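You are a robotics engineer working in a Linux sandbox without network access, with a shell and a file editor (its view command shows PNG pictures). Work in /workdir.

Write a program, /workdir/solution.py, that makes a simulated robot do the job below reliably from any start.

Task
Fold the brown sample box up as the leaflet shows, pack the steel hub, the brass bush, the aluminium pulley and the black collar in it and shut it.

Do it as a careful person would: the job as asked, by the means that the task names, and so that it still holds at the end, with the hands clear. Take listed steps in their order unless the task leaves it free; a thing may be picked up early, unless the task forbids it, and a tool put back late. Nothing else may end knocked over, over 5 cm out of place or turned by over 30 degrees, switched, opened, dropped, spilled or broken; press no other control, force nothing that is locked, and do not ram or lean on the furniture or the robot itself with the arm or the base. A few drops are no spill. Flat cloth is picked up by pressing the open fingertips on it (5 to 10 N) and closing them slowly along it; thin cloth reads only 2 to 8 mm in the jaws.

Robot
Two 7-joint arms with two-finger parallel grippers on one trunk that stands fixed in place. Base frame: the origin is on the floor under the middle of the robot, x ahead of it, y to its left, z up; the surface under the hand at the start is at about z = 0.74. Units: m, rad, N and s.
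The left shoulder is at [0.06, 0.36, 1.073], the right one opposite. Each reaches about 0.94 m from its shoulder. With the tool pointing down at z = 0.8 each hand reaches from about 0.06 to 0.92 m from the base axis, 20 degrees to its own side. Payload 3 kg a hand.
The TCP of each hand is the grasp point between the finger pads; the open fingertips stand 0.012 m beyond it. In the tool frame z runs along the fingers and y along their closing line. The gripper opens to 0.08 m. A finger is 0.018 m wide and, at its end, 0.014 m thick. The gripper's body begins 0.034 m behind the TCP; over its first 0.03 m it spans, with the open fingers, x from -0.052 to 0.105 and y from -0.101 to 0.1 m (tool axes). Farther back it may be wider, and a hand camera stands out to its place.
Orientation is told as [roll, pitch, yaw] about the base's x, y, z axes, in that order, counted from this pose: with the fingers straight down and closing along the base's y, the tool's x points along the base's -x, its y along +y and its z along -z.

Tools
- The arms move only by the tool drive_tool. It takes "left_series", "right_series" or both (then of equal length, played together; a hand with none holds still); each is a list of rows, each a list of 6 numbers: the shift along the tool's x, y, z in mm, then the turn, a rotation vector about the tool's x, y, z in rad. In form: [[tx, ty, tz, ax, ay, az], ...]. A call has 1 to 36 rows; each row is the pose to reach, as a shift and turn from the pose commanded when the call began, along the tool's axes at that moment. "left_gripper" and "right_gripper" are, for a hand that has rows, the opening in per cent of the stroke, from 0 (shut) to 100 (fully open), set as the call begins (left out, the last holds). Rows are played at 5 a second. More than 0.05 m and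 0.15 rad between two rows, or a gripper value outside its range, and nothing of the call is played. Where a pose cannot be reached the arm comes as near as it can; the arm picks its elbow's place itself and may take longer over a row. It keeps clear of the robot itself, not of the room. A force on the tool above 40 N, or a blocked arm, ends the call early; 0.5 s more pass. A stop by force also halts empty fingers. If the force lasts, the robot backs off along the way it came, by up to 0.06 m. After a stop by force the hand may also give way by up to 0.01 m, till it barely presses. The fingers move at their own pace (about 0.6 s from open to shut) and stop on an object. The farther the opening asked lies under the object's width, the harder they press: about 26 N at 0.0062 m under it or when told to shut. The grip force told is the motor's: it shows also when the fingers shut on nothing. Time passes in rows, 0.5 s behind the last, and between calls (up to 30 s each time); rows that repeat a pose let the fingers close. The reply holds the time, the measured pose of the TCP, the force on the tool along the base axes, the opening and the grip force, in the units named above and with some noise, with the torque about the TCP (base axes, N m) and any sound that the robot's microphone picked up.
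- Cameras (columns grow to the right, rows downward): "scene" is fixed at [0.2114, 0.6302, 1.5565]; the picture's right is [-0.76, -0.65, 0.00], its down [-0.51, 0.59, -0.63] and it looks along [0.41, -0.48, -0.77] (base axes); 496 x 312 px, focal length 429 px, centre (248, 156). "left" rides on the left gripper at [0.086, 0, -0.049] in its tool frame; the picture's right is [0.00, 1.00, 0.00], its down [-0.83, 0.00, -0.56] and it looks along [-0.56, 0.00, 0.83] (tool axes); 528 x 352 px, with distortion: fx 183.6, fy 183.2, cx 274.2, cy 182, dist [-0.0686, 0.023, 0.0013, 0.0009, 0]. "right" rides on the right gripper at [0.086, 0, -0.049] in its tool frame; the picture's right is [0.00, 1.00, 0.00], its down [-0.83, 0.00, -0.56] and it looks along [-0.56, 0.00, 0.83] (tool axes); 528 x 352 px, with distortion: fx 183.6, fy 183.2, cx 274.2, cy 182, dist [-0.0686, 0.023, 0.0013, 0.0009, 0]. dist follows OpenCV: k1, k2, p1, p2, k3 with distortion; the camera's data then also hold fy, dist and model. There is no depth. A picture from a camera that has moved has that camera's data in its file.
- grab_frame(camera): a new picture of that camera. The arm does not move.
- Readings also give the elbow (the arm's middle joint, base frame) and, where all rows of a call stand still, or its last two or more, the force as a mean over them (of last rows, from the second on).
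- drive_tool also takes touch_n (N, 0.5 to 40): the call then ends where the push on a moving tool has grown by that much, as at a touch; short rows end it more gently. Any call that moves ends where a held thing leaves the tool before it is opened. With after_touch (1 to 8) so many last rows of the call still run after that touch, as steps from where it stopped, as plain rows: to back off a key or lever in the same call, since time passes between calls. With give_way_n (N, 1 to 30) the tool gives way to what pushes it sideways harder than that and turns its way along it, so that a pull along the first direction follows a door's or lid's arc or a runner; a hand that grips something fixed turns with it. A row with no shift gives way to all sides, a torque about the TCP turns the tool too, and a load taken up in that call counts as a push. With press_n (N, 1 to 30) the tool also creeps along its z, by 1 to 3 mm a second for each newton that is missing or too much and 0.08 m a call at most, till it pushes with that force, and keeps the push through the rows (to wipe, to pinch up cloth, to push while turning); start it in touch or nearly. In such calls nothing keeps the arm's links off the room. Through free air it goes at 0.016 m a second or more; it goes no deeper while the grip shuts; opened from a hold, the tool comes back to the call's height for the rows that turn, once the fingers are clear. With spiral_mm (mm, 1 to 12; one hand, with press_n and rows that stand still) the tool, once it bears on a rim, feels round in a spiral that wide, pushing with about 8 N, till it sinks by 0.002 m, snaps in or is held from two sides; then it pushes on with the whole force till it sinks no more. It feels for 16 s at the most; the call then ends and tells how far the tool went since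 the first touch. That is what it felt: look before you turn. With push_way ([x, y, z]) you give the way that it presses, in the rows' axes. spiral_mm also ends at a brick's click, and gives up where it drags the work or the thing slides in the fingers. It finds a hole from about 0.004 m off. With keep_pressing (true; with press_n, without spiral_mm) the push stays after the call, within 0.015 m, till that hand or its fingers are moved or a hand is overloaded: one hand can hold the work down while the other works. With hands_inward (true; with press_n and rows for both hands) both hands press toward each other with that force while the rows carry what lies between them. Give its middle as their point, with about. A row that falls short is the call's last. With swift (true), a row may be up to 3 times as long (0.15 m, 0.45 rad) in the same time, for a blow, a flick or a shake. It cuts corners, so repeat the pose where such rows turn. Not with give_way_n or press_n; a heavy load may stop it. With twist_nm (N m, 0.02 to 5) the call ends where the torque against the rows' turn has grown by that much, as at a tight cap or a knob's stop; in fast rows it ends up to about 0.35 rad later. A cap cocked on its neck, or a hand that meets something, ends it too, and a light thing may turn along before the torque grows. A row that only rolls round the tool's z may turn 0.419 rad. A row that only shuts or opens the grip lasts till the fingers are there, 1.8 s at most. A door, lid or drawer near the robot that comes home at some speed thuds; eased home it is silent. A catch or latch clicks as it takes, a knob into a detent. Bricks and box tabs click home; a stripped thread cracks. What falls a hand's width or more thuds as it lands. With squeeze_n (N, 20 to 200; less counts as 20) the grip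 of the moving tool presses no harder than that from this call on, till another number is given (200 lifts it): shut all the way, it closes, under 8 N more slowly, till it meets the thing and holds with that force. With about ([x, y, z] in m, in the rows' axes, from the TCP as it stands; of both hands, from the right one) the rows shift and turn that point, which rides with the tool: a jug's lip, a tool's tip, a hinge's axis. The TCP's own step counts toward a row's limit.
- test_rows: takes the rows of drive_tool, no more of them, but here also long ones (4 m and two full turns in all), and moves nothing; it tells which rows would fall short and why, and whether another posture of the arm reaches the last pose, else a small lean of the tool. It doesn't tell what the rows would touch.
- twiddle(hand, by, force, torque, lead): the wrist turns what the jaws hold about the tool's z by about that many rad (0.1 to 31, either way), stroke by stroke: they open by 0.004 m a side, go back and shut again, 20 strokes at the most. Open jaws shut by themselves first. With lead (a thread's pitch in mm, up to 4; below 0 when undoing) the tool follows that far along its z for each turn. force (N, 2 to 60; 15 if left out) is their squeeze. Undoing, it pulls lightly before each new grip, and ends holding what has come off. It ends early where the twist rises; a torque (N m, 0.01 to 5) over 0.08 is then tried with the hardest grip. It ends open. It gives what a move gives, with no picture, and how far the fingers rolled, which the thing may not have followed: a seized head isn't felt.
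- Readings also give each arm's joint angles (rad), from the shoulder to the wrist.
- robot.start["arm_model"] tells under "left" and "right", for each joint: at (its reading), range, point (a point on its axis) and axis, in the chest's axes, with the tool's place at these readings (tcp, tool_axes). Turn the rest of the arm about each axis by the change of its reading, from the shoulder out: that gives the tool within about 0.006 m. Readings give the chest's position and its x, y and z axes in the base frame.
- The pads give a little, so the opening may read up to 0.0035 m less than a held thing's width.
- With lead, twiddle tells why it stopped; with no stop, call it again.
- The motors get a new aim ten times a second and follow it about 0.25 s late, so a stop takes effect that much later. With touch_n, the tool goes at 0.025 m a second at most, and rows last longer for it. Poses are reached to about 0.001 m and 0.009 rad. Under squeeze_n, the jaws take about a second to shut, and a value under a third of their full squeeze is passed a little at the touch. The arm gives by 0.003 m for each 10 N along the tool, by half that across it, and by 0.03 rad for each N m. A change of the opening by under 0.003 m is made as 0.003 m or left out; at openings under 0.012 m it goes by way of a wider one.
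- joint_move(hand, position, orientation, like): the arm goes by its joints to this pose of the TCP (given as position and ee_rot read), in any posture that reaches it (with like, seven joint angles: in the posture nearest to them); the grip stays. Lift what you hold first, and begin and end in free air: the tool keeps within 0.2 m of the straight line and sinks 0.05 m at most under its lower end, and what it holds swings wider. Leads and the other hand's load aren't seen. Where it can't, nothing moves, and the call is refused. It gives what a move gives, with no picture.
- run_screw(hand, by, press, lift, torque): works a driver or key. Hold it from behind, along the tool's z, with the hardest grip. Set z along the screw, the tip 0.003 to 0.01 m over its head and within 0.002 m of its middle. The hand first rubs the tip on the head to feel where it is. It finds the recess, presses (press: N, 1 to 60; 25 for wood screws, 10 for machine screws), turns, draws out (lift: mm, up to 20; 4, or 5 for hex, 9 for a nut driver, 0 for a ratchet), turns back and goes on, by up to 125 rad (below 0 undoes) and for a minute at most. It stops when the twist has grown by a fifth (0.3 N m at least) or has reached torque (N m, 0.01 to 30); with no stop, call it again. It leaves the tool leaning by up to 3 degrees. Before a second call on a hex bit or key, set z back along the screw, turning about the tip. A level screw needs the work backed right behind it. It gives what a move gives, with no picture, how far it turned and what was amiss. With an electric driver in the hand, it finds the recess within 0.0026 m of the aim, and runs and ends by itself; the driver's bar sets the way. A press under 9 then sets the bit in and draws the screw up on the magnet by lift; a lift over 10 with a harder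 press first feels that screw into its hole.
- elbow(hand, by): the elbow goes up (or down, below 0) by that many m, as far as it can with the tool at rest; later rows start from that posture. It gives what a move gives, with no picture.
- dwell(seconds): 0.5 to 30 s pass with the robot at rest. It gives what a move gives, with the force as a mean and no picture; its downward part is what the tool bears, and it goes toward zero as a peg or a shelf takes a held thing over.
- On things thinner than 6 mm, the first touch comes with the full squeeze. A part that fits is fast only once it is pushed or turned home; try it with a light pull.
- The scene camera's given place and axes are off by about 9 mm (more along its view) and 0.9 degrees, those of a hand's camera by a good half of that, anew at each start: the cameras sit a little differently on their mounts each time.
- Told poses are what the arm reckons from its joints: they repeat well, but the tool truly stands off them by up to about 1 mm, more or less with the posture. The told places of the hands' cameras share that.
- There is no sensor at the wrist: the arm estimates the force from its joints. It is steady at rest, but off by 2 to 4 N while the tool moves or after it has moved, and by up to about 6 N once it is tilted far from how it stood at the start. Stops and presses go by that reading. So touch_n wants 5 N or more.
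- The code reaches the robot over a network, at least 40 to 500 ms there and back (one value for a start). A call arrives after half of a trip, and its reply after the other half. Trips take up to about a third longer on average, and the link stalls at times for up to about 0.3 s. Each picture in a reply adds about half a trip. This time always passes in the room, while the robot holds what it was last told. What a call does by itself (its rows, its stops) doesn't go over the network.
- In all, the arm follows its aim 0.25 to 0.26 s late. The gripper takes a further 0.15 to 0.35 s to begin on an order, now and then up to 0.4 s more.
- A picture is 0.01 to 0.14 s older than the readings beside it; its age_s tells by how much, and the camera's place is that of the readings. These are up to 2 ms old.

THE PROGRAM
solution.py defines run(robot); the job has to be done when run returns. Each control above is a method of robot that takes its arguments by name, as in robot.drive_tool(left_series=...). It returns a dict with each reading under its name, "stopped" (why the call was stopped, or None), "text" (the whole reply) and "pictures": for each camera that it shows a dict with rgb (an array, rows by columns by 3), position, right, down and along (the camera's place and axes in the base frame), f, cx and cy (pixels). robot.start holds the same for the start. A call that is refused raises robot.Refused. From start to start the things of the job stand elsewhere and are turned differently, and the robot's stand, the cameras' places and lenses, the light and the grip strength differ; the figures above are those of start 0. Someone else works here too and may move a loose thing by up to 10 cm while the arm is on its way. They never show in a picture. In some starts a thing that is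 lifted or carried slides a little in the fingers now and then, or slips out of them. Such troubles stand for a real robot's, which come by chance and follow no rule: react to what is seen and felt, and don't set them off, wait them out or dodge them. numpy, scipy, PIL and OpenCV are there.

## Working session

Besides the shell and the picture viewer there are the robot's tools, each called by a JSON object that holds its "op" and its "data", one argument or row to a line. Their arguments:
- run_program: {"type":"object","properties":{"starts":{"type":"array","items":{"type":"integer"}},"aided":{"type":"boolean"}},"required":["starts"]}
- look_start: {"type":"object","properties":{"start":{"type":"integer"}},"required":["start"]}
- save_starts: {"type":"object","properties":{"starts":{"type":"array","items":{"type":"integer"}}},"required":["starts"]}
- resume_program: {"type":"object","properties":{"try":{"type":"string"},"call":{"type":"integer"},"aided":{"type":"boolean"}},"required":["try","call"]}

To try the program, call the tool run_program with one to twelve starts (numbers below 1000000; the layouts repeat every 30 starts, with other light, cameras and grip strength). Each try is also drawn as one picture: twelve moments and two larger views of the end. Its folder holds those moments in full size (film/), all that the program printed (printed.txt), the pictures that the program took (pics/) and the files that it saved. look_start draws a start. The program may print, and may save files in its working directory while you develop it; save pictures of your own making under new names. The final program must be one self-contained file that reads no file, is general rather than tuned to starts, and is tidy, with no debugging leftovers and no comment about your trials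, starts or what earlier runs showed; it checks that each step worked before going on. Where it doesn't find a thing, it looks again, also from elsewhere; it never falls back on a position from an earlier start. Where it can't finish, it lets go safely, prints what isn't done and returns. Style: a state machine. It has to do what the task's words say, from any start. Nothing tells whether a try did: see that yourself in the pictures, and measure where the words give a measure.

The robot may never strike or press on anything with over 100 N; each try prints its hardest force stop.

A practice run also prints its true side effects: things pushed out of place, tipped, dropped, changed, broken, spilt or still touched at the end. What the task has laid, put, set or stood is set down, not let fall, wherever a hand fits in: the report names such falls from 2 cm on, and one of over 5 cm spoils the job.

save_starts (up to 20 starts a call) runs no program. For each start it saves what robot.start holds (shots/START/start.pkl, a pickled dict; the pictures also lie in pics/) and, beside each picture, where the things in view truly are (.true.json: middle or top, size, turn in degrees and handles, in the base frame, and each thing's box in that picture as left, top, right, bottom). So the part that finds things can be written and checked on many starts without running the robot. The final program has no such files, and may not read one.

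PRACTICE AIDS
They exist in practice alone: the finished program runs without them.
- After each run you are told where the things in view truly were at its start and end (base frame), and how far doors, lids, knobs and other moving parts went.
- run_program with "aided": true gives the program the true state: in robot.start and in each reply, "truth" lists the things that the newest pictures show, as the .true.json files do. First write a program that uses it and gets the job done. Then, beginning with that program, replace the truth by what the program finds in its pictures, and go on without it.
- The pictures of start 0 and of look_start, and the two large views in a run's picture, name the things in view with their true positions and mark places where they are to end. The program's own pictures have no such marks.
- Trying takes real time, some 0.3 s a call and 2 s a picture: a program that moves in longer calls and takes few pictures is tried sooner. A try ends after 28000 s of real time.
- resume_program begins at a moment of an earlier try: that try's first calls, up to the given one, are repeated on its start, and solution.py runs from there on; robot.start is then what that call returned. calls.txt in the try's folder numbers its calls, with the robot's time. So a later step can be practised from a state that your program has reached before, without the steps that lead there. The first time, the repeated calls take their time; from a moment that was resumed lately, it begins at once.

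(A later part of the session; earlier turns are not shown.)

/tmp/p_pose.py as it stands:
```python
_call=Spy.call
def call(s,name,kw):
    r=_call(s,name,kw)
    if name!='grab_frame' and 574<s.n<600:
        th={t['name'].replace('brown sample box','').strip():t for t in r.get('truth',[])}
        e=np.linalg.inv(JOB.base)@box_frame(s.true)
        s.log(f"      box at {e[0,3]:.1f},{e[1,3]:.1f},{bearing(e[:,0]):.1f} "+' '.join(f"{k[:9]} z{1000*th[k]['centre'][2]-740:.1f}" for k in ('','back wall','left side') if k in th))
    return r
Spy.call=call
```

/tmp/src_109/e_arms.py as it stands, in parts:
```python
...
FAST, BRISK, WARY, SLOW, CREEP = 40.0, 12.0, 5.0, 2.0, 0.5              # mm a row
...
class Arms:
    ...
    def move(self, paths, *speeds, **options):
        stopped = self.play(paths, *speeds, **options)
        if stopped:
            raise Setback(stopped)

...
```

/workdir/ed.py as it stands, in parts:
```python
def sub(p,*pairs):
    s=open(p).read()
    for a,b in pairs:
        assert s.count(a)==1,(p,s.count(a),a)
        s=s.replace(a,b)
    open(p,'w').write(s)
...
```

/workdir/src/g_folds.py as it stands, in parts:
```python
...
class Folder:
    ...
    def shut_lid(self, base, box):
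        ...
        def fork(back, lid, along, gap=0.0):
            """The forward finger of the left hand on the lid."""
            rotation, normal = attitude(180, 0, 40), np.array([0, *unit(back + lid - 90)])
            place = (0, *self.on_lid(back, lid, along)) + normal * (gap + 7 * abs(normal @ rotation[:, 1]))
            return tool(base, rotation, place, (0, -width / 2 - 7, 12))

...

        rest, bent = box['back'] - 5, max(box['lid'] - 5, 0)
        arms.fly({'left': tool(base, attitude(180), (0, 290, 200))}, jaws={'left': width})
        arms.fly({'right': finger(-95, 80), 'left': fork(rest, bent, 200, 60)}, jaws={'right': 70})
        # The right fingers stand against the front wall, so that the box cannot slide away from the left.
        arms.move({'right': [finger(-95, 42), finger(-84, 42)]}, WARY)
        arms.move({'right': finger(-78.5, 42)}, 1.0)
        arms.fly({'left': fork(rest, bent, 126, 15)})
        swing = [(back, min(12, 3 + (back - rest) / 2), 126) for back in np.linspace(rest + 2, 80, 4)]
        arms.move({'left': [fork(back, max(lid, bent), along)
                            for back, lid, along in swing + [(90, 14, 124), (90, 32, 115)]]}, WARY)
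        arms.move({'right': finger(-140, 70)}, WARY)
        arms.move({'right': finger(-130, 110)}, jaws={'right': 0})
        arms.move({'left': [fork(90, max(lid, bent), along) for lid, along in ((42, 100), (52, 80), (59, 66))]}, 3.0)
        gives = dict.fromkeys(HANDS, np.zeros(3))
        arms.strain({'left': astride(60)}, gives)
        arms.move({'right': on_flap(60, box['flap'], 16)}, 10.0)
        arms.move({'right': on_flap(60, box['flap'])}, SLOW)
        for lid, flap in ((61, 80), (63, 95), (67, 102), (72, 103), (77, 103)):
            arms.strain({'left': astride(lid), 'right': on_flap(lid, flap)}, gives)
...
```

```bash
cd /workdir
cat > /tmp/e3.py <<'EOF'
from ed import *
sub('src/g_folds.py',
("""        swing = [(back, min(12, 3 + (back - rest) / 2), 126) for back in np.linspace(rest + 2, 80, 4)]
        arms.move({'left': [fork(back, max(lid, bent), along)
                            for back, lid, along in swing + [(90, 14, 124), (90, 32, 115)]]}, WARY)
""","""        arms.move({'left': [fork(back, max(bent, min(12, 3 + (back - rest) / 2)), 126)
                            for back in np.linspace(rest + 2, 80, 4)]}, WARY)
        arms.move({'left': fork(90, max(bent, 14), 124)}, 1.0)
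        arms.move({'left': fork(90, max(bent, 32), 115)}, WARY)
"""))
EOF
PYTHONPATH=. python3 /tmp/e3.py; sed -i 's/s.log(f"      box at/s.log(" ".join(str(carry(np.linalg.inv(JOB.base),p)[:2]) for p in s.parts.values())+f"      box at/' /tmp/p_pose.py; ./mk.sh dev 'TRIES=1;RESUME=("110_start33",568);BOTH=True' /tmp/p_pose.py
```

```text
(no output)
```

{"op": "resume_program", "data": {
  "try": "110_start33",
  "call": 568,
  "aided": true
}}

```text
start 33: the program ran to its end; ended at 1671 s after 59 calls; force stops 0; side effects: none; picture: runs/114_start33/film.png
truly, at the start (base frame, m): brown sample box middle [0.502, 0.18, 0.741], turned 19.0 degrees; steel hub middle [0.44, -0.061, 0.75], turned -78.0 degrees; brown sample box inside top [0.502, 0.182, 0.743], turned 19.0 degrees; brass bush middle [0.635, -0.007, 0.75], turned 103.0 degrees; aluminium pulley middle [0.655, -0.217, 0.75], turned 153.0 degrees; black collar middle [0.4, -0.27, 0.748], turned 99.0 degrees; brown sample box back wall middle [0.469, 0.275, 0.741], turned to -0.0 degrees (shut 90.0, open 0.0); brown sample box right side middle [0.607, 0.217, 0.741], turned to 0.0 degrees (shut 90.0, open 0.0); brown sample box right back ear middle [0.574, 0.311, 0.741], turned to 0.0 degrees (shut 90.0, open 0.0); brown sample box left side middle [0.398, 0.144, 0.741], turned to 0.0 degrees (shut 90.0, open 0.0); brown sample box left back ear middle [0.365, 0.239, 0.741], turned to 0.0 degrees (shut 90.0, open 0.0); brown sample box front wall middle [0.536, 0.085, 0.741], turned to -0.0 degrees (shut 90.0, open 0.0); brown sample box lid middle [0.438, 0.366, 0.741], turned to 0.0 degrees (shut 90.0, open 0.0); brown sample box wall top middle [0.545, 0.059,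 0.741], turned to -0.0 degrees (shut 90.0, open 0.0); brown sample box right front ear middle [0.64, 0.12, 0.741], turned to -0.0 degrees (shut 90.0, open 0.0); brown sample box right lid wing middle [0.532, 0.401, 0.741], turned to 0.0 degrees (shut 90.0, open 0.0)
truly, at the end (base frame, m): brown sample box right lid wing middle [0.51, -0.16, 0.768], turned to 95.1 degrees (shut 90.0, open 0.0); brown sample box left lid wing middle [0.364, -0.086, 0.768], turned to 87.8 degrees (shut 90.0, open 0.0); brown sample box right side middle [0.513, -0.168, 0.766], turned to 89.7 degrees (shut 90.0, open 0.0); brown sample box left side middle [0.359, -0.088, 0.766], turned to 89.7 degrees (shut 90.0, open 0.0); brown sample box lid middle [0.439, -0.122, 0.786], turned to 95.1 degrees (shut 90.0, open 0.0); brown sample box back wall middle [0.471, -0.059, 0.766], turned to 87.6 degrees (shut 90.0, open 0.0); brown sample box wall top middle [0.402, -0.193, 0.79], turned to 78.8 degrees (shut 90.0, open 0.0); brown sample box inner wall middle [0.404, -0.19, 0.767], turned to 100.2 degrees (shut 90.0, open 0.0); brown sample box front wall middle [0.401, -0.196, 0.766], turned to 89.5 degrees (shut 90.0, open 0.0); leaflet middle [0.858, 0.172, 0.873], turned -76.0 degrees
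truly, parts that move: brown sample box back wall turns from 90 (shut) to 0 (open) degrees: -0 at the start, -0 to 90.5 on the way, 87.6 at the end; brown sample box right side turns from 90 (shut) to 0 (open) degrees: 0 at the start, 0 to 89.7 on the way, 89.7 at the end; brown sample box right back ear turns from 90 (shut) to 0 (open) degrees: 0 at the start, 0 to 90.4 on the way, 89.7 at the end; brown sample box left side turns from 90 (shut) to 0 (open) degrees: 0 at the start, 0 to 89.7 on the way, 89.7 at the end; brown sample box left back ear turns from 90 (shut) to 0 (open) degrees: 0 at the start, 0 to 90.5 on the way, 89.7 at the end; brown sample box front wall turns from 90 (shut) to 0 (open) degrees: -0 at the start, -0 to 89.5 on the way, 89.5 at the end; brown sample box lid turns from 90 (shut) to 0 (open) degrees: 0 at the start, -0.1 to 95.1 on the way, 95.1 at the end; brown sample box wall top turns from 90 (shut) to 0 (open) degrees: -0 at the start, -0 to 78.9 on the way, 78.8 at the end
[568] == shut Ls89 Rs89 Lf90 Rf90 Lb85 Rb85 F90 Top79 In100 B42 Lw92 Rw95 Fl56
The box is folded, packed and shut.
[627] end Ls90 Rs90 Lf90 Rf90 Lb90 Rb90 F90 Top79 In100 B88 Lid95 Lw88 Rw95 Fl85 clicks0 [ 38.2 -28.8  13. ] [-40.1  36.8  13. ] [
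```

```bash
cd /workdir && sed -n 13,32p runs/114_start33/trace.txt | sed -E 's/^([0-9]+) t[0-9]+ ([a-z_]+:[0-9]+\/)?/\1 /; s/ +/ /g' | cut -c1-130; tail -1 runs/114_start33/trace.txt
```

```text
578 fly:693 L(-0.1,259.7,61.2)F(2,2,-1)w60 R(-3.1,-87.1,39.2)F(1,2,0)w70 | B44 
[ 37.4 -28.9] [-37.8 28.2] [-31.5 -28.1] [34.7 29.3] box at 1.3,-0.1,0.1 z1.0 left side z26.0
579 shut_lid:1275 L(0.2,120.5,151.3)F(2,2,-2)w60 R(-3.1,-87.0,39.2)F(1,2,0)w70 | B84 Lid5 
[ 37.4 -28.9] [-37.8 28.2] [-31.5 -28.1] [34.7 29.3] box at 1.2,-0.2,0.2 z1.0 back wall z26.0 left side z26.0
580 shut_lid:1275 L(0.1,115.1,152.3)F(2,2,-2)w60 R(-3.1,-87.0,39.2)F(1,2,0)w70 | B85 
[ 37.4 -28.9] [-37.8 28.2] [-31.5 -28.1] [34.7 29.3] box at 1.2,-0.2,0.2 z1.0 back wall z26.0 left side z26.0
 brass bush -> [418. -73. 13.]
 aluminium pulley -> [384. -95. 13.]
581 shut_lid:1277 L(0.6,80.6,148.6)F(2,3,0)w60 R(0.2,-87.0,39.2)F(1,2,0)w70 | B90 Lid13 
[ 37.8 -29.7] [-40.1 37.1] [-60.4 2.1] [34.7 29.3] box at -0.6,-0.2,-0.9 z1.0 back wall z26.0 left side z26.0
582 shut_lid:1278 L(1.3,46.8,126.4)F(-1,3,2)w60 R(0.5,-87.1,39.2)F(1,2,-0)w70 | Lb90 Rb90 Lid31 
[ 37.8 -29.7] [-40.1 37.1] [-60.4 2.1] [34.7 29.3] box at -0.9,-0.1,-0.9 z1.0 back wall z26.0
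583 shut_lid:1279 L(1.4,47.1,126.4)F(-0,3,2)w60 R(1.5,-148.0,67.1)F(0,2,-2)w70 | 
[ 37.8 -29.7] [-40.1 37.1] [-60.4 2.1] [34.7 29.3] box at -0.9,-0.1,-0.9 z1.0 back wall z26.0
584 shut_lid:1280 L(1.5,47.1,126.3)F(1,3,2)w60 R(1.7,-138.3,106.8)F(-0,1,0)w0 | 
[ 37.8 -29.7] [-40.1 37.1] [-60.4 2.1] [34.7 29.3] box at -0.9,-0.1,-0.9 z1.0 back wall z26.0
585 shut_lid:1281 L(2.3,50.4,73.0)F(-4,2,26)w57 R(1.6,-138.1,107.0)F(-0,1,0)w0 | Lid50 
[ 37.8 -29.7] [-40.1 37.1] [-59.9 1.2] [34.7 29.3] box at -0.7,-0.4,-1.0 z1.0 back wall z26.0
586 strain:759 L(0.6,55.8,58.6)F(2,2,0)w60 R(1.6,-138.1,106.8)F(-0,1,0)w0 | Lid58 
[ 37.8 -29.7] [-40.1 37.1] [-59.9 1.2] [34.7 29.3] box at -0.6,-0.4,-0.9 z1.0 back wall z26.0
# [627] end Ls90 Rs90 Lf90 Rf90 Lb90 Rb90 F90 Top79 In100 B88 Lid95 Lw88 Rw95 Fl85 clicks0 [ 38.2 -28.8  13. ] [-40.1  36.8  13. ] [-57.2  -0.   13. ] [34.2 29.8 11. ]
```

```bash
cd /workdir && wc -l src/*.py && cat mk.sh && diff -r /tmp/src_109 src | head -120
```

```text
   90 src/a_geometry.py
  113 src/b_box.py
  188 src/c_vision.py
  161 src/d_bench.py
  212 src/e_arms.py
  174 src/f_plan.py
  370 src/g_folds.py
  459 src/h_job.py
 1767 total
#!/bin/bash
# ./mk.sh final | ./mk.sh dev 'OPT=..;OPT=..' [patch.py]
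cd /workdir; cat src/[a-z]_*.py > solution.py
if [ "$1" = dev ]; then cat dev.py >> solution.py; echo "TRUE_ANGLES=False;STOP=None;RESUME=None;TRIES=0;$2" >> solution.py; [ -n "$3" ] && cat $3 >> solution.py; fi
python3 -c "exec(open('solution.py').read())"
diff -r /tmp/src_109/g_folds.py src/g_folds.py
323,324c323,324
<         def finger(y, height, point=BACK_EDGE):
<             return tool(base, attitude(-90, 0, -18), (0, y, height), point)
---
>         def finger(y, height):
>             return tool(base, attitude(-90, 0, -18), (0, y, height), BACK_EDGE)
332,333c332,335
<         arms.fly({'right': finger(-74, 80, CAMERA_EDGE), 'left': fork(rest, bent, 200, 60)}, jaws={'right': 56})
<         arms.press('right', lambda height: finger(-74, height, CAMERA_EDGE), 52, 18)
---
>         arms.fly({'right': finger(-95, 80), 'left': fork(rest, bent, 200, 60)}, jaws={'right': 70})
>         # The right fingers stand against the front wall, so that the box cannot slide away from the left.
>         arms.move({'right': [finger(-95, 42), finger(-84, 42)]}, WARY)
>         arms.move({'right': finger(-78.5, 42)}, 1.0)
335,338c337,341
<         swing = [(back, min(12, 3 + (back - rest) / 2), 126) for back in np.linspace(rest + 2, 80, 4)]
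<         arms.move({'left': [fork(back, max(lid, bent), along)
<                             for back, lid, along in swing + [(90, 14, 124), (90, 32, 115)]]}, WARY)
<         arms.move({'right': [finger(-74, 57, CAMERA_EDGE), finger(-150, 70, CAMERA_EDGE)]}, WARY)
---
>         arms.move({'left': [fork(back, max(bent, min(12, 3 + (back - rest) / 2)), 126)
>                             for back in np.linspace(rest + 2, 80, 4)]}, WARY)
>         arms.move({'left': fork(90, max(bent, 14), 124)}, 1.0)
>         arms.move({'left': fork(90, max(bent, 32), 115)}, WARY)
>         arms.move({'right': finger(-140, 70)}, WARY)
```

```bash
cd /workdir && cat src/a_geometry.py src/b_box.py src/c_vision.py
```

```text
"""Folds the sample box, packs the four turned parts in it and shuts it.

Lengths are in mm, angles in degrees and forces in N. The table frame is the base frame
raised to the table top. The box frame lies under the middle of the box's base, with x
toward its right side and y toward its lid. The job itself is the state machine `Job`.
"""
import re
from contextlib import suppress

import cv2
import numpy as np
from scipy.optimize import least_squares
from scipy.spatial.transform import Rotation

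HANDS = ('left', 'right')
OTHER = {'left': 'right', 'right': 'left'}
SHOULDER = {'left': np.array([60.0, 360.0]), 'right': np.array([60.0, -360.0])}
TABLE_TOP = np.array([0.0, 0.0, 740.0])
X, Z = np.eye(3)[[0, 2]]
TABLE = np.eye(4)


class Setback(Exception):
    """A step did not go as planned; it may be tried again after a fresh look."""


class Missing(Setback):
    """A close look shows no part where one was seen from afar."""


# ---------------------------------------------------------------- geometry

def sin(angle):
    return np.sin(np.radians(angle))


def cos(angle):
    return np.cos(np.radians(angle))


def unit(angle):
    return np.array([cos(angle), sin(angle)])


def bearing(vector):
    return np.degrees(np.arctan2(vector[1], vector[0]))


def spin(axis, angle):
    """Rotation matrix about a unit axis."""
    cross = np.array([[0, -axis[2], axis[1]], [axis[2], 0, -axis[0]], [-axis[1], axis[0], 0]])
    return np.eye(3) + sin(angle) * cross + (1 - cos(angle)) * cross @ cross


def frame(rotation=np.eye(3), origin=(0, 0, 0)):
    matrix = np.eye(4)
    matrix[:3, :3], matrix[:3, 3] = rotation, origin
    return matrix


def flat(x, y, yaw=0.0):
    """A frame that lies on the table."""
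    return frame(spin(Z, yaw), (x, y, 0))


def pivot(point, axis, angle):
    """The motion that turns space about an axis through a point."""
    rotation = spin(axis, angle)
    return frame(rotation, point - rotation @ point)


def carry(matrix, points):
    """Applies a frame to points in space, or to points on the table."""
    points = np.asarray(points, float)
    size = points.shape[-1]
    return points @ matrix[:size, :size].T + matrix[:size, 3]


def apart(first, second):
    """Distance and angle between two poses."""
    turn = Rotation.from_matrix(first[:3, :3].T @ second[:3, :3]).magnitude()
    return np.linalg.norm(first[:3, 3] - second[:3, 3]), np.degrees(turn)


def between(first, second, share):
    turn = Rotation.from_matrix(first[:3, :3].T @ second[:3, :3]).as_rotvec()
    return frame(first[:3, :3] @ Rotation.from_rotvec(share * turn).as_matrix(),
                 first[:3, 3] + share * (second[:3, 3] - first[:3, 3]))


# ---------------------------------------------------------------- the box

CARD = 3.0                       # thickness; the creases lie half way through it
HALF_X, HALF_Y = 86.5, 76.6      # the creases round the base
WALL, WALL_TOP, INNER = 48.1, 6.7, 47.7
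SIDE, WING, FLAP, LID = 48.5, 38.8, 38.8, 143.0
EAR_Y, WING_X = 73.2, 82.2
LID_Y = HALF_Y + WALL
FLAP_Y = LID_Y + LID
INNER_Y = LID_Y + WALL_TOP


def mirrored(half):
    """A whole outline from its right half."""
    return half + [(-x, y) for x, y in reversed(half)]


def panel_table():
    """name: (parent, a point of the crease, bearing from it across the panel, outline when flat)"""
    panels = {
        'base': (None, (0, 0), 0, mirrored([(HALF_X, -HALF_Y), (HALF_X, HALF_Y)])),
        'front': ('base', (0, -HALF_Y), -90, mirrored([(86.5, -LID_Y), (86.5, -HALF_Y)])),
        'top': ('front', (0, -LID_Y), -90, mirrored([(83.7, -INNER_Y), (84, -LID_Y)])),
        'inner': ('top', (0, -INNER_Y), -90, mirrored([(81.3, -177.7), (83.7, -INNER_Y)])),
        'back': ('base', (0, HALF_Y), 90, mirrored([(86.5, HALF_Y), (86.5, LID_Y)])),
        'lid': ('back', (0, LID_Y), 90, mirrored([(WING_X, LID_Y), (WING_X, FLAP_Y)])),
        'flap': ('lid', (0, FLAP_Y), 90, mirrored([(77.5, FLAP_Y), (65.5, 306.8)])),
    }
    paired = {
        'side': ('base', (HALF_X, 0), 0, [(HALF_X, -EAR_Y), (134.7, -EAR_Y), (134.7, EAR_Y), (HALF_X, EAR_Y)]),
        'front ear': ('side', (0, -EAR_Y), -90, [(90, -133), (122.5, -133), (132.7, -113.5), (132.7, -EAR_Y),
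                                                 (90, -EAR_Y)]),
        'back ear': ('side', (0, EAR_Y), 90, [(90, EAR_Y), (132.7, EAR_Y), (132.7, 109), (122.5, 129.2), (90, 129.2)]),
        'wing': ('lid', (WING_X, 0), 0, [(WING_X, 130.5), (93, 134), (104, 144), (114, 158), (121.7, 173),
                                         (121.7, 244.5), (WING_X, 261)]),
    }
    for hand, sign in zip(HANDS, (-1, 1)):
        for name, (parent, (x, y), across, outline) in paired.items():
            panels[f'{hand} {name}'] = (f'{hand} {parent}' if parent in paired else parent, (sign * x, y),
                                        across if sign > 0 else 180 - across,
                                        [(sign * u, v) for u, v in outline[::sign]])
    return panels


PANELS = panel_table()
POSE = ('x', 'y', 'yaw')
CREASES = tuple(PANELS)[1:]


def new_box(x, y, yaw):
    """A box is a dict of its pose and of the angle of each crease, 0 when flat."""
    return dict(zip(POSE, (x, y, yaw)), **dict.fromkeys(CREASES, 0.0))


def box_frame(box):
    return flat(box['x'], box['y'], box['yaw'])


def panel_frames(box):
    """For each panel the frame that takes its flat outline to where it is now."""
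    frames = {'base': box_frame(box)}
    for name in CREASES:
        parent, crease, across, _ = PANELS[name]
        frames[name] = frames[parent] @ pivot(np.array([*crease, CARD / 2]),
                                              (sin(across), -cos(across), 0), box[name])
    return np.array(list(frames.values()))


def edge_samples(spacing=7.0):
    """Points along the upper and lower rims of all panels: (panel number, point, direction)."""
    samples = []
    for number, (*_, outline) in enumerate(PANELS.values()):
        for start, end in zip(np.array(outline), np.roll(outline, -1, axis=0)):
            length = np.linalg.norm(end - start)
            count = max(1, int(length / spacing))
            samples += [(number, (*(start + (k + 0.5) / count * (end - start)), z), (*(end - start) / length, 0))
                        for k in range(count) for z in (0, CARD)]
    return map(np.array, zip(*samples))


def half_spaces(outline):
    """A panel as rows (normal, offset): inside it, normal . point + offset <= 0."""
    corners = np.array(outline)
    normals = (np.roll(corners, -1, axis=0) - corners)[:, ::-1] * (1, -1)
    rows = [(*normal, 0, -normal @ corner) for normal, corner in zip(normals, corners)]
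    return np.array(rows + [(0, 0, -1, 0), (0, 0, 1, -CARD)])


EDGE_PANEL, EDGE_POINT, EDGE_WAY = edge_samples()
SOLIDS = [half_spaces(outline) for *_, outline in PANELS.values()]
CORNERS = [np.array([(x, y, z) for x, y in outline for z in (0, CARD)]) for *_, outline in PANELS.values()]


def edge_points(frames, chosen=slice(None)):
    own = frames[EDGE_PANEL[chosen]]
    return np.einsum('nij,nj->ni', own[:, :3, :3], EDGE_POINT[chosen]) + own[:, :3, 3]


def first_hit(frames, eye, points):
    """How far behind each point the ray from the eye through it first meets card (inf: never)."""
    reach = np.linalg.norm(points - eye, axis=1)
    ways = (points - eye) / reach[:, None]
    nearest = np.full(len(points), np.inf)
    for matrix, solid in zip(frames, SOLIDS):
        planes = solid @ np.linalg.inv(matrix)
        rate = ways @ planes[:, :3].T + 1e-12
        crossing = -(planes[:, :3] @ eye + planes[:, 3]) / rate
        enter = np.where(rate < 0, crossing, 0).max(axis=1)
        leave = np.where(rate > 0, crossing, np.inf).min(axis=1)
        nearest = np.where(enter < leave, np.minimum(nearest, enter), nearest)
    return nearest - reach


# ---------------------------------------------------------------- seeing the box

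CARD_TINT, TABLE_TINT = 0.12, -0.05   # (red - blue) / (red + blue): over this card, under that table


class Camera:
    """What is learnt about a hand's camera: its colour balance and how it sits on its mount."""

    def __init__(self):
        self.balance = None
        self.mount = np.zeros(6)


class View:
    """One picture, freed of its distortion and colour cast."""

    def __init__(self, camera, picture):
        self.camera = camera
        self.told = frame(np.column_stack([picture[axis] for axis in ('right', 'down', 'along')]),
                          1000 * np.array(picture['position']) - TABLE_TOP)
        self.focal = np.array([picture['f'], picture['fy']])
        self.centre = np.array([picture['cx'], picture['cy']]) - 0.5
        lens = np.array([[self.focal[0], 0, self.centre[0]], [0, self.focal[1], self.centre[1]], [0, 0, 1]])
        rgb = cv2.undistort(picture['rgb'].astype(np.float32), lens, np.array(picture['dist'], float)) + 2
        if camera.balance is None:
            camera.balance = self.finger_colour(rgb)
        self.rgb = cv2.GaussianBlur(rgb / camera.balance, (0, 0), 0.6)
        red, blue = self.rgb[..., 0], self.rgb[..., 2]
        self.tint = (red - blue) / (red + blue)
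        self.shade = np.log(self.rgb.mean(axis=2))
        smooth = cv2.GaussianBlur(self.tint, (0, 0), 1.0)
        self.evidence = (smooth > CARD_TINT).astype(np.float32) - (smooth < TABLE_TINT)

    def finger_colour(self, rgb):
        """The colour of the grey links of the open fingers, which serves as white."""
        patches = []
        for side in (-1, 1):
            u, v = (self.centre + self.focal * (0.80 * side, 0.75)).astype(int)
            patches.append(rgb[v - 10:v + 10, u - 10:u + 10].reshape(-1, 3))
        pixels = np.concatenate(patches)
        return np.median(pixels / pixels.mean(axis=1, keepdims=True), axis=0).astype(np.float32)

    def place(self, mount=None):
        mount = self.camera.mount if mount is None else mount
        return self.told @ frame(Rotation.from_rotvec(mount[3:], degrees=True).as_matrix(), mount[:3])

    def project(self, points, mount=None):
        place = self.place(mount)
        local = (points - place[:3, 3]) @ place[:3, :3]
        return local[..., :2] / np.maximum(local[..., 2:], 5.0) * self.focal + self.centre

    def holds(self, pixels, border=0):
        limit = np.array(self.tint.shape[::-1]) - 1 - border
        return ((pixels >= border) & (pixels <= limit)).all(axis=-1)


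def sample(image, pixels):
    return cv2.remap(image, pixels.astype(np.float32), None, cv2.INTER_LINEAR, borderMode=cv2.BORDER_REPLICATE)


def silhouette(view, box):
    mask = np.zeros(view.tint.shape, np.uint8)
    corners = [carry(matrix, points) for matrix, points in zip(panel_frames(box), CORNERS)]
    pixels = np.round(8 * view.project(np.concatenate(corners))).astype(np.int32)
    for panel in np.split(pixels, np.cumsum([len(points) for points in corners])[:-1]):
        cv2.fillConvexPoly(mask, cv2.convexHull(panel), 1, shift=3)
    return mask


def overlap(views, box):
    """Card pixels less table pixels that the box would cover."""
    return sum(float(view.evidence[silhouette(view, box) > 0].sum()) for view in views)


def climb(score, values, keys, steps):
    """Pattern search: changes one value at a time while the score grows."""
    best = score(values)
    for step in steps:
        improved = True
        while improved:
            improved = False
            for key in keys:
                for sign in (1, -1):
                    trial = {**values, key: values[key] + sign * step * (0.4 if key == 'yaw' else 1)}
                    result = score(trial)
                    if result > best:
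                        best, values, improved = result, trial, True
                        break
    return values, best


def contours(view, box):
    """The rim samples that bound the box in a view.

    Gives their numbers, pixels and outward normals, and whether the table lies behind them.
    """
    frames = panel_frames(box)
    eye = view.place()[:3, 3]
    points = edge_points(frames)
    ways = np.einsum('nij,nj->ni', frames[EDGE_PANEL, :3, :3], EDGE_WAY)
    aside = np.cross(points - eye, ways)
    aside /= np.linalg.norm(aside, axis=1, keepdims=True)
    behind = [first_hit(frames, eye, points + sign * 0.25 * aside) for sign in (1, -1)]
    aside[behind[1] > behind[0]] *= -1
    pixels = view.project(points)
    chosen = np.flatnonzero((np.maximum(*behind) > 7) & (np.abs(np.minimum(*behind)) < 4) & view.holds(pixels, 6))
    points, pixels, aside = points[chosen], pixels[chosen], aside[chosen]
    normals = (view.project(points + ways[chosen]) - pixels)[:, ::-1] * (1, -1)
    normals *= np.sign(((view.project(points + aside) - pixels) * normals).sum(axis=1, keepdims=True))
    normals /= np.linalg.norm(normals, axis=1, keepdims=True) + 1e-9
    pixel_size = np.linalg.norm(points - eye, axis=1, keepdims=True) / view.focal[0]
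    free = np.isinf(first_hit(frames, eye, points + 3 * pixel_size * aside)) & np.isinf(np.maximum(*behind)[chosen])
    return chosen, pixels, normals, free


def border_offsets(view, pixels, normals, reach):
    """How far along each normal card gives way to table; nan where it doesn't."""
    offsets = np.arange(-reach - 2.5, reach + 2.6, 0.5)
    tints = sample(view.tint, pixels[:, None] + offsets[:, None] * normals[:, None])
    inside, outside = tints[:, :-10], tints[:, 10:]
    contrast = np.where((inside > CARD_TINT) & (outside < TABLE_TINT), tints[:, 3:-7] - tints[:, 7:-3], 0)
    rows, best = np.arange(len(pixels)), contrast.argmax(axis=1)
    window = tints[rows[:, None], best[:, None] + np.arange(11)]
    share = np.clip((window - window[:, -1:]) / (window[:, :1] - window[:, -1:] + 1e-6), 0, 1)
    found = offsets[best] + 0.5 * (share.sum(axis=1) - 0.5) - 0.25
    return np.where(contrast[rows, best] > 0.05, found, np.nan)


def matches(view, box, reach):
    """The rim samples whose edge was found: (numbers, found pixels, normals), and how many were sought."""
    chosen, pixels, normals, free = contours(view, box)
    chosen, pixels, normals = chosen[free], pixels[free], normals[free]
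    if not len(chosen):
        return (chosen, pixels, normals), 0
    offsets = border_offsets(view, pixels, normals, reach)
    good = np.isfinite(offsets)
    return (chosen[good], (pixels + offsets[:, None] * normals)[good], normals[good]), len(chosen)


def refine(views, box, keys, cameras=(), reaches=(7, 3, 2)):
    """Fits the named values, and the mounts of the given cameras, to the edges in the views.

    Gives the box and the share of its outline that lies on an edge.
    """
    spread = np.array([50.0] * len(keys) + [4, 4, 4, 0.5, 0.5, 0.5] * len(cameras))
    prior = np.array([box[key] for key in keys] + [0.0] * 6 * len(cameras))
    values = np.concatenate([prior[:len(keys)]] + [camera.mount for camera in cameras])

    def misses(trial, found):
        frames = panel_frames({**box, **dict(zip(keys, trial))})
        mounts = dict(zip(cameras, trial[len(keys):].reshape(-1, 6)))
        return np.concatenate([
            ((view.project(edge_points(frames, chosen), mounts.get(view.camera)) - pixels) * normals).sum(axis=1)
            for view, (chosen, pixels, normals) in zip(views, found)])

    for reach in reaches:
        found, sought = zip(*(matches(view, box, reach) for view in views))
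        values = least_squares(lambda trial: np.append(misses(trial, found), 2 * (trial - prior) / spread), values,
                               loss='soft_l1', f_scale=reach / 5, max_nfev=15).x
        box = {**box, **dict(zip(keys, values))}
        for camera, mount in zip(cameras, values[len(keys):].reshape(-1, 6)):
            camera.mount = mount
    return box, (np.abs(misses(values, found)) < 1.5).sum() / max(sum(sought), 50)


def search(views, box):
    """A box of this shape, wherever it lies."""
    def score(trial):
        return overlap(views, trial)

    guesses = [climb(score, {**box, 'x': 520, 'y': y, 'yaw': yaw}, POSE, (40, 20))
               for y in (-150, 50, 300) for yaw in range(0, 360, 60)]
    return climb(score, max(guesses, key=lambda guess: guess[1])[0], POSE, (10, 5, 2.5))[0]


def locate(views, expected, creases=()):
    """The box near where it is expected, with the angles of the named creases measured anew."""
    def score(trial):
        return overlap(views, trial) - sum(abs(trial[name] - expected[name]) for name in creases)

    box = expected
    for _ in range(2):
        box, _ = climb(score, box, POSE, (16, 8, 4, 2))
        for name in creases:
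            box = max(({**box, name: angle} for angle in (box[name], *range(0, 115, 6))), key=score)
    return refine(views, box, POSE + tuple(creases))
```

```bash
cd /workdir && cat src/d_bench.py src/e_arms.py
```

```text
# ---------------------------------------------------------------- seeing the table and the parts

CELL = 4.0
GRID_ORIGIN = np.array([100.0, -760.0])
GRID = GRID_ORIGIN + CELL * np.moveaxis(np.indices((270, 430)), 0, -1)

# name: (radius, height of the outer rim, radius of the bore, height)
PARTS = {
    'steel hub': (24, 7, 5.5, 20),
    'aluminium pulley': (24, 20, 4, 20),
    'black collar': (20, 17, 10, 17),
    'brass bush': (16, 21, 9, 21),
}
TOPPLED_RADIUS = 20                              # of a part that has come to lie on its side


def disc(radius):
    return cv2.getStructuringElement(cv2.MORPH_ELLIPSE, (2 * radius + 1,) * 2)


def distance_to(mask):
    return CELL * np.minimum(cv2.distanceTransform((~mask).astype(np.uint8), cv2.DIST_L2, 5), 500)


def look_up(grid_map, points):
    cells = np.round((np.asarray(points) - GRID_ORIGIN) / CELL).astype(int)
    cells = np.clip(cells, 0, np.array(grid_map.shape) - 1)
    return grid_map[cells[..., 0], cells[..., 1]]


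def covered(outlines):
    """The grid cells within the convex hull of each of the outlines."""
    mask = np.zeros(GRID.shape[:2], np.uint8)
    for outline in outlines:
        cells = np.round((outline - GRID_ORIGIN) / CELL).astype(np.int32)
        cv2.fillConvexPoly(mask, cv2.convexHull(np.ascontiguousarray(cells[:, ::-1])), 1)
    return mask > 0


def top_view(view, box, height):
    """A view laid on the grid: its tint, its shade, and where it shows something other than the box."""
    pixels = view.project(np.dstack([GRID, np.full(GRID.shape[:2], height)]))
    hidden = sample(cv2.dilate(silhouette(view, box), disc(3)), pixels) > 0
    above_fingers = pixels[..., 1] < view.centre[1] + 0.3 * view.focal[1]
    return sample(view.tint, pixels), sample(view.shade, pixels), view.holds(pixels, 2) & above_fingers & ~hidden


class Bench:
    """Where the table top ends and what stands on it for good."""

    def __init__(self, views, box):
        blue = np.zeros(GRID.shape[:2], bool)
        for view in views:
            tint, _, shown = top_view(view, box, 0.0)
            blue |= shown & (cv2.GaussianBlur(tint, (0, 0), 1.5) < TABLE_TINT)
        from_blank = distance_to(covered([edge_points(panel_frames(box))[:, :2]]))
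        plain = cv2.morphologyEx(blue.astype(np.uint8), cv2.MORPH_OPEN, disc(4)) > 0
        _, labels = cv2.connectedComponents((plain | (from_blank < 25)).astype(np.uint8))
        plain &= labels == labels.flat[from_blank.argmin()]
        if plain.sum() * CELL ** 2 < 400 ** 2:
            raise Setback('the table was not found')
        top = covered([GRID[plain]])
        rear = (GRID[..., 0] > GRID[top][:, 0].min() + 250) & top.any(axis=0)
        other = (rear & ~blue & (from_blank >= 12)).astype(np.uint8)
        standing = other & cv2.dilate(cv2.morphologyEx(other, cv2.MORPH_OPEN, disc(14)), disc(6)) > 0
        self.margins = distance_to(~top) - distance_to(top)
        self.rooms = distance_to(standing) - distance_to(~standing)

    def margin(self, points):
        """How far points lie within the table's edge."""
        return look_up(self.margins, points)

    def room(self, points, height=0.0):
        """How far points at a height lie from the leaflet, which leans away from the robot."""
        return look_up(self.rooms, points - np.multiply.outer(height, (0.45, 0)))


def spot_parts(views, box, bench):
    """Rough places of the small things that lie on the table."""
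    strange, weight = np.zeros((2, *GRID.shape[:2]), np.float32)
    for view in views:
        tint, shade, shown = top_view(view, box, 12.0)
        shown &= (bench.margins > 8) & (bench.rooms > 25) & (np.linalg.norm(GRID - SHOULDER['right'], axis=-1) < 930)
        plain = (shown & (tint < TABLE_TINT)).astype(np.float32)
        usual_tint, usual_shade = (cv2.GaussianBlur(image * plain, (0, 0), 12) /
                                   (cv2.GaussianBlur(plain, (0, 0), 12) + 1e-6) for image in (tint, shade))
        unusual = np.clip((tint - usual_tint) / 0.12 + np.abs(shade - usual_shade) / 0.9, -0.3, 1)
        share = shown / (100 + np.linalg.norm(GRID - view.told[:2, 3], axis=-1)) ** 4
        strange += share * unusual
        weight += share
    strange = cv2.GaussianBlur(strange / (weight + 1e-20), (0, 0), 2.5)
    places = []
    while strange.max() > 0.72:
        places.append(GRID[np.unravel_index(strange.argmax(), strange.shape)])
        strange[np.linalg.norm(GRID - places[-1], axis=-1) < 38] = 0
    return places


def ring_contrast(view, centres, radius, height):
    """How plainly an edge shows along a level circle round each centre, from its faintest place to its plainest."""
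    circle = unit(np.arange(0, 360, 20)).T
    levels = []
    for size in (radius - 2, radius + 2):
        points = centres[:, None] + size * circle
        pixels = view.project(np.dstack([points, np.full(points.shape[:2], height)]))
        levels.append(np.array([sample(view.shade, pixels), 4 * sample(view.tint, pixels)]))
    return np.sort(np.tanh(np.abs(levels[1] - levels[0]).sum(axis=0)), axis=1)


def likeness(view, name, centres, floor):
    """How well a rim and a bore, both visible all round each of these centres, show the named part."""
    radius, rim, bore, height = PARTS[name]
    return (ring_contrast(view, centres, radius, floor + rim)[:, :9].mean(axis=1)
            * ring_contrast(view, centres, bore, floor + height)[:, :12].mean(axis=1))


def lattice(reach, step):
    offsets = np.arange(-reach, reach + 0.1, step)
    return np.stack(np.meshgrid(offsets, offsets), axis=-1).reshape(-1, 2)


def fit_part(view, centres, floor=0.0, names=tuple(PARTS)):
    """The part that best fits near one of these centres: (name, centre), or None."""
    found = []
    for name in names:
        near = centres[likeness(view, name, centres, floor).argmax()] + lattice(2, 0.4)
        scores = likeness(view, name, near, floor)
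        found.append((scores.max(), name, near[scores.argmax()]))
    score, name, centre = max(found, key=lambda entry: entry[0])
    return (name, centre) if score > 0.2 else None


def toppled_inside(view, base, others):
    """The place in the box frame of something that differs from the card and is none of the others, or None."""
    places = lattice(84, 2.0)
    places = places[np.abs(places[:, 1]) < 68]
    points = carry(base, np.column_stack([places, np.full(len(places), CARD + 15)]))
    tint = sample(view.tint, view.project(points[None]))[0]
    odd = np.abs(tint - np.median(tint)) > 0.13
    for radius, place in others:
        odd &= np.linalg.norm(places - place, axis=1) > radius + 9
    places = places[odd]
    patches = [places[np.linalg.norm(places - place, axis=1) < 22] for place in places]
    patch = max(patches, key=len, default=())
    return patch.mean(axis=0) if len(patch) > 110 else None


def parts_inside(view, base):
    """The parts on the floor of the box, as (radius, place in the box frame)."""
    centres, names, found = lattice(68, 2.0), list(PARTS), []
    centres = centres[np.abs(centres[:, 1]) < 58]
    while names and (part := fit_part(view, carry(base, centres), CARD, names)):
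        radius, place = PARTS[part[0]][0], carry(np.linalg.inv(base), part[1])
        names.remove(part[0])
        found.append((radius, place))
        centres = centres[np.linalg.norm(centres - place, axis=1) > radius + 12]
    while len(found) < len(PARTS) and (place := toppled_inside(view, base, found)) is not None:
        found.append((TOPPLED_RADIUS, place))
    return found


# ---------------------------------------------------------------- the arms

REACH = (290.0, 775.0)                           # of a wrist from its shoulder, seen from above
BLIND = {'left': -71.0, 'right': 88.0}           # the bearing that a hand's camera cannot be turned through
DOWN = np.diag([-1.0, 1.0, -1.0])
TIP, CAMERA_EDGE, BACK_EDGE = (0, 0, 12), (9, 0, 12), (-9, 0, 12)      # points of the fingertips
HAND_OUTLINE = np.array([(105, 0), (32, 100), (-32, 100), (-52, 0), (-32, -100), (32, -100),
                         (0, 50), (0, -50), (55, 0)])
FAST, BRISK, WARY, SLOW, CREEP = 40.0, 12.0, 5.0, 2.0, 0.5              # mm a row
STROKE = 80.0
LOST = 'the held thing left the tool'


def attitude(azimuth, lean_x=0.0, lean_y=0.0):
    """Fingers down, the camera toward the azimuth, and the wrist leaning toward +x and +y."""
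    lean = np.hypot(lean_x, lean_y) + 1e-12
    return spin((-lean_y / lean, lean_x / lean, 0), lean) @ spin(Z, azimuth - 180) @ DOWN


def heading(pose):
    """The azimuth and the leans that `attitude` takes."""
    up = -pose[:3, 2]
    lean = np.degrees(np.arccos(np.clip(up[2], -1, 1))) * up[:2] / (np.linalg.norm(up[:2]) + 1e-12)
    return np.array([bearing(attitude(0) @ attitude(0, *lean).T @ pose[:3, 0]), *lean])


def tool(base, rotation, place, point=TIP):
    """The pose of the TCP that puts a point of the fingers at a place in a frame."""
    return base @ frame(rotation, np.array(place, float) - rotation @ point)


def reach_margin(hand, points):
    distance = np.linalg.norm(points - SHOULDER[hand], axis=-1)
    return np.minimum(distance - REACH[0], REACH[1] - distance)


def turn_margin(hand, azimuth):
    return np.abs((np.asarray(azimuth) - BLIND[hand] + 180) % 360 - 180)


class Arms:
    """Moves the hands through poses given in the table frame."""

    def __init__(self, robot):
        self.robot = robot
        self.reading = robot.start
        self.aim = {hand: self.pose(hand) for hand in HANDS}
        self.postures = {}
        self.clicks = 0
        self.carrying = False

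    def pose(self, hand):
        return frame(Rotation.from_euler('xyz', self.reading[f'{hand}_ee_rot']).as_matrix() @ DOWN,
                     1000 * np.array(self.reading[f'{hand}_position']) - TABLE_TOP)

    def force(self, hand):
        return np.array(self.reading[f'{hand}_contact_force'])

    def width(self, hand):
        return 1000 * self.reading[f'{hand}_width']

    def note(self, reading):
        self.reading = reading
        self.clicks += sum(line.count('click') for line in reading['text'].splitlines() if 'heard' in line)

    def wait(self, seconds):
        self.note(self.robot.dwell(seconds=seconds))

    def rows(self, paths, step, turn):
        """Cuts the hands' paths into equally many steps."""
        count = max(len(path) for path in paths.values())
        paths = {hand: [self.aim[hand], *path] + path[-1:] * (count - len(path)) for hand, path in paths.items()}
        poses = {hand: [] for hand in paths}
        for leg in range(count):
            sizes = np.array([apart(*path[leg:leg + 2]) for path in paths.values()]) / (step, turn)
            steps = max(1, int(np.ceil(sizes.max() - 1e-6)))
            for hand, path in paths.items():
                poses[hand] += [between(*path[leg:leg + 2], (k + 1) / steps) for k in range(steps)]
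        return poses

    def play(self, paths, step=FAST, turn=7.0, jaws=None, rest=0, **options):
        """Drives along paths; gives the reason if the robot stopped early."""
        poses = self.rows({hand: path if isinstance(path, list) else [path] for hand, path in paths.items()},
                          step, turn)
        poses = {hand: path + path[-1:] * rest for hand, path in poses.items()}
        options.update({f'{hand}_gripper': 100 * width / STROKE for hand, width in (jaws or {}).items()})
        count, done, alarms = len(next(iter(poses.values()))), 0, 0
        while done < count:
            stopped = self.drive({hand: path[done:done + 36] for hand, path in poses.items()}, options)
            if not stopped:
                done += 36
            elif LOST in stopped and not self.carrying and alarms < 6:
                # Card that gives way between the jaws feels like a lost load.
                row = re.search(r'row (\d+)', stopped)
                done, alarms = done + (int(row[1]) - 1 if row else 0), alarms + 1
            else:
                return stopped
        return None

    def drive(self, poses, options):
        """Makes one call of the robot; gives the reason if it ended early."""
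        series = {}
        for hand, path in poses.items():
            shifts = np.linalg.inv(self.aim[hand]) @ np.array(path)
            series[f'{hand}_series'] = np.hstack(
                [shifts[:, :3, 3], Rotation.from_matrix(shifts[:, :3, :3]).as_rotvec()]).tolist()
        try:
            self.note(self.robot.drive_tool(**series, **options))
        except self.robot.Refused as refusal:
            raise Setback(f'a move was refused: {refusal}') from None
        self.aim.update({hand: path[-1] for hand, path in poses.items()})
        stopped = self.reading['stopped'] or next(
            (f'the {hand} hand fell short' for hand in poses if self.strayed(hand)), None)
        if stopped:
            self.aim.update({hand: self.pose(hand) for hand in poses})
        return stopped

    def strayed(self, hand):
        """Whether a hand stands farther from its aim than its load explains."""
        distance, angle = apart(self.aim[hand], self.pose(hand))
        load = np.linalg.norm(self.force(hand))
        return distance > 6 + 0.7 * load or angle > 4 + 0.3 * load

    def move(self, paths, *speeds, **options):
        stopped = self.play(paths, *speeds, **options)
        if stopped:
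            raise Setback(stopped)

    def fly(self, goals, jaws=None):
        """Goes through free air, turning each hand the way round that its wrist allows."""
        for _ in range(4):
            paths = {}
            for hand, goal in goals.items():
                start, end = heading(self.aim[hand]), heading(goal)
                for angles in (start, end):
                    angles[0] = (angles[0] - BLIND[hand]) % 360 + BLIND[hand]
                legs = 1 + int(abs(end[0] - start[0]) / 40)
                paths[hand] = [frame(attitude(*(start + share * (end - start))),
                                     between(self.aim[hand], goal, share)[:3, 3])
                               for share in np.arange(1, legs + 1) / legs]
            self.play(paths, jaws=jaws, rest=1)
            if self.reading['stopped']:
                raise Setback(self.reading['stopped'])
            for hand in goals:
                self.raise_elbow(hand)
            goals = {hand: goal for hand, goal in goals.items()
                     if (np.array(apart(goal, self.pose(hand))) > (2.5, 1.2)).any()}
            if not goals:
                return
            self.aim.update({hand: self.pose(hand) for hand in goals})
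        raise Setback(f'the {" and ".join(goals)} hand could not get to its place')

    def raise_elbow(self, hand):
        """Brings an elbow that has swung aside back over the line from its shoulder to its wrist."""
        wrist = carry(self.pose(hand), (0, 0, -210))[:2] - SHOULDER[hand]
        elbow = 1000 * np.array(self.reading[f'{hand}_elbow'][:2]) - SHOULDER[hand]
        if abs(elbow @ unit(bearing(wrist) + 90)) > 110:
            try:
                self.note(self.robot.elbow(hand=hand, by=0.2))
            except self.robot.Refused as refusal:
                print(f'The {hand} elbow stays where it is: {refusal}')

    def untwist(self, hand):
        """Gives an arm back the posture in which it first came to this pose, if its joints have wandered."""
        angles = self.reading[f'{hand}_joint angles']
        usual = self.postures.setdefault(hand, angles)
        if np.abs(np.subtract(angles, usual)).max() > 0.3:
            try:
                self.note(self.robot.joint_move(hand=hand, position=self.reading[f'{hand}_position'],
                                                orientation=self.reading[f'{hand}_ee_rot'], like=usual))
            except self.robot.Refused as refusal:
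                print(f'The {hand} arm keeps its posture: {refusal}')
            self.aim[hand] = self.pose(hand)

    def is_twisted(self):
        """Whether an elbow has swung out so far that the arms may get in each other's way."""
        return any(abs(self.reading[f'{hand}_joint angles'][2]) > 0.9 for hand in HANDS)

    def grip(self, hand, width, **options):
        self.move({hand: self.aim[hand]}, jaws={hand: width}, rest=5, **options)

    def rise(self, height, hands=HANDS, step=FAST):
        """Takes hands straight up, if they are lower than this."""
        paths = {hand: frame(origin=(0, 0, height - self.aim[hand][2, 3])) @ self.aim[hand]
                 for hand in hands if self.aim[hand][2, 3] < height - 1}
        if paths and self.play(paths, step) and self.reading['stopped']:
            raise Setback(self.reading['stopped'])

    def press(self, hand, pose_at, surface, newtons):
        """Comes down on a surface of about that height and loads it; gives the height aimed at."""
        self.move({hand: pose_at(surface + 4.5)}, WARY)
        height = surface - 1.5
        self.move({hand: pose_at(height)}, CREEP)
        for _ in range(4):
            lacking = newtons - self.force(hand)[2]
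            if lacking < 2:
                return height
            height -= min(lacking / 3.2, 5)
            self.move({hand: pose_at(height)}, SLOW if lacking < newtons - 4 else CREEP)
        if self.force(hand)[2] < newtons / 2:
            raise Setback('the hand found nothing to press on')
        return height

    def strain(self, goals, gives):
        """Reaches goals against a load by adding to them what the arms give; updates `gives`."""
        for _ in range(2):
            self.move({hand: frame(origin=gives[hand]) @ goal for hand, goal in goals.items()}, 1.0)
            for hand in goals:
                give = self.aim[hand][:3, 3] - self.pose(hand)[:3, 3]
                gives[hand] = give * min(1, 8 / (np.linalg.norm(give) + 1e-9))
```

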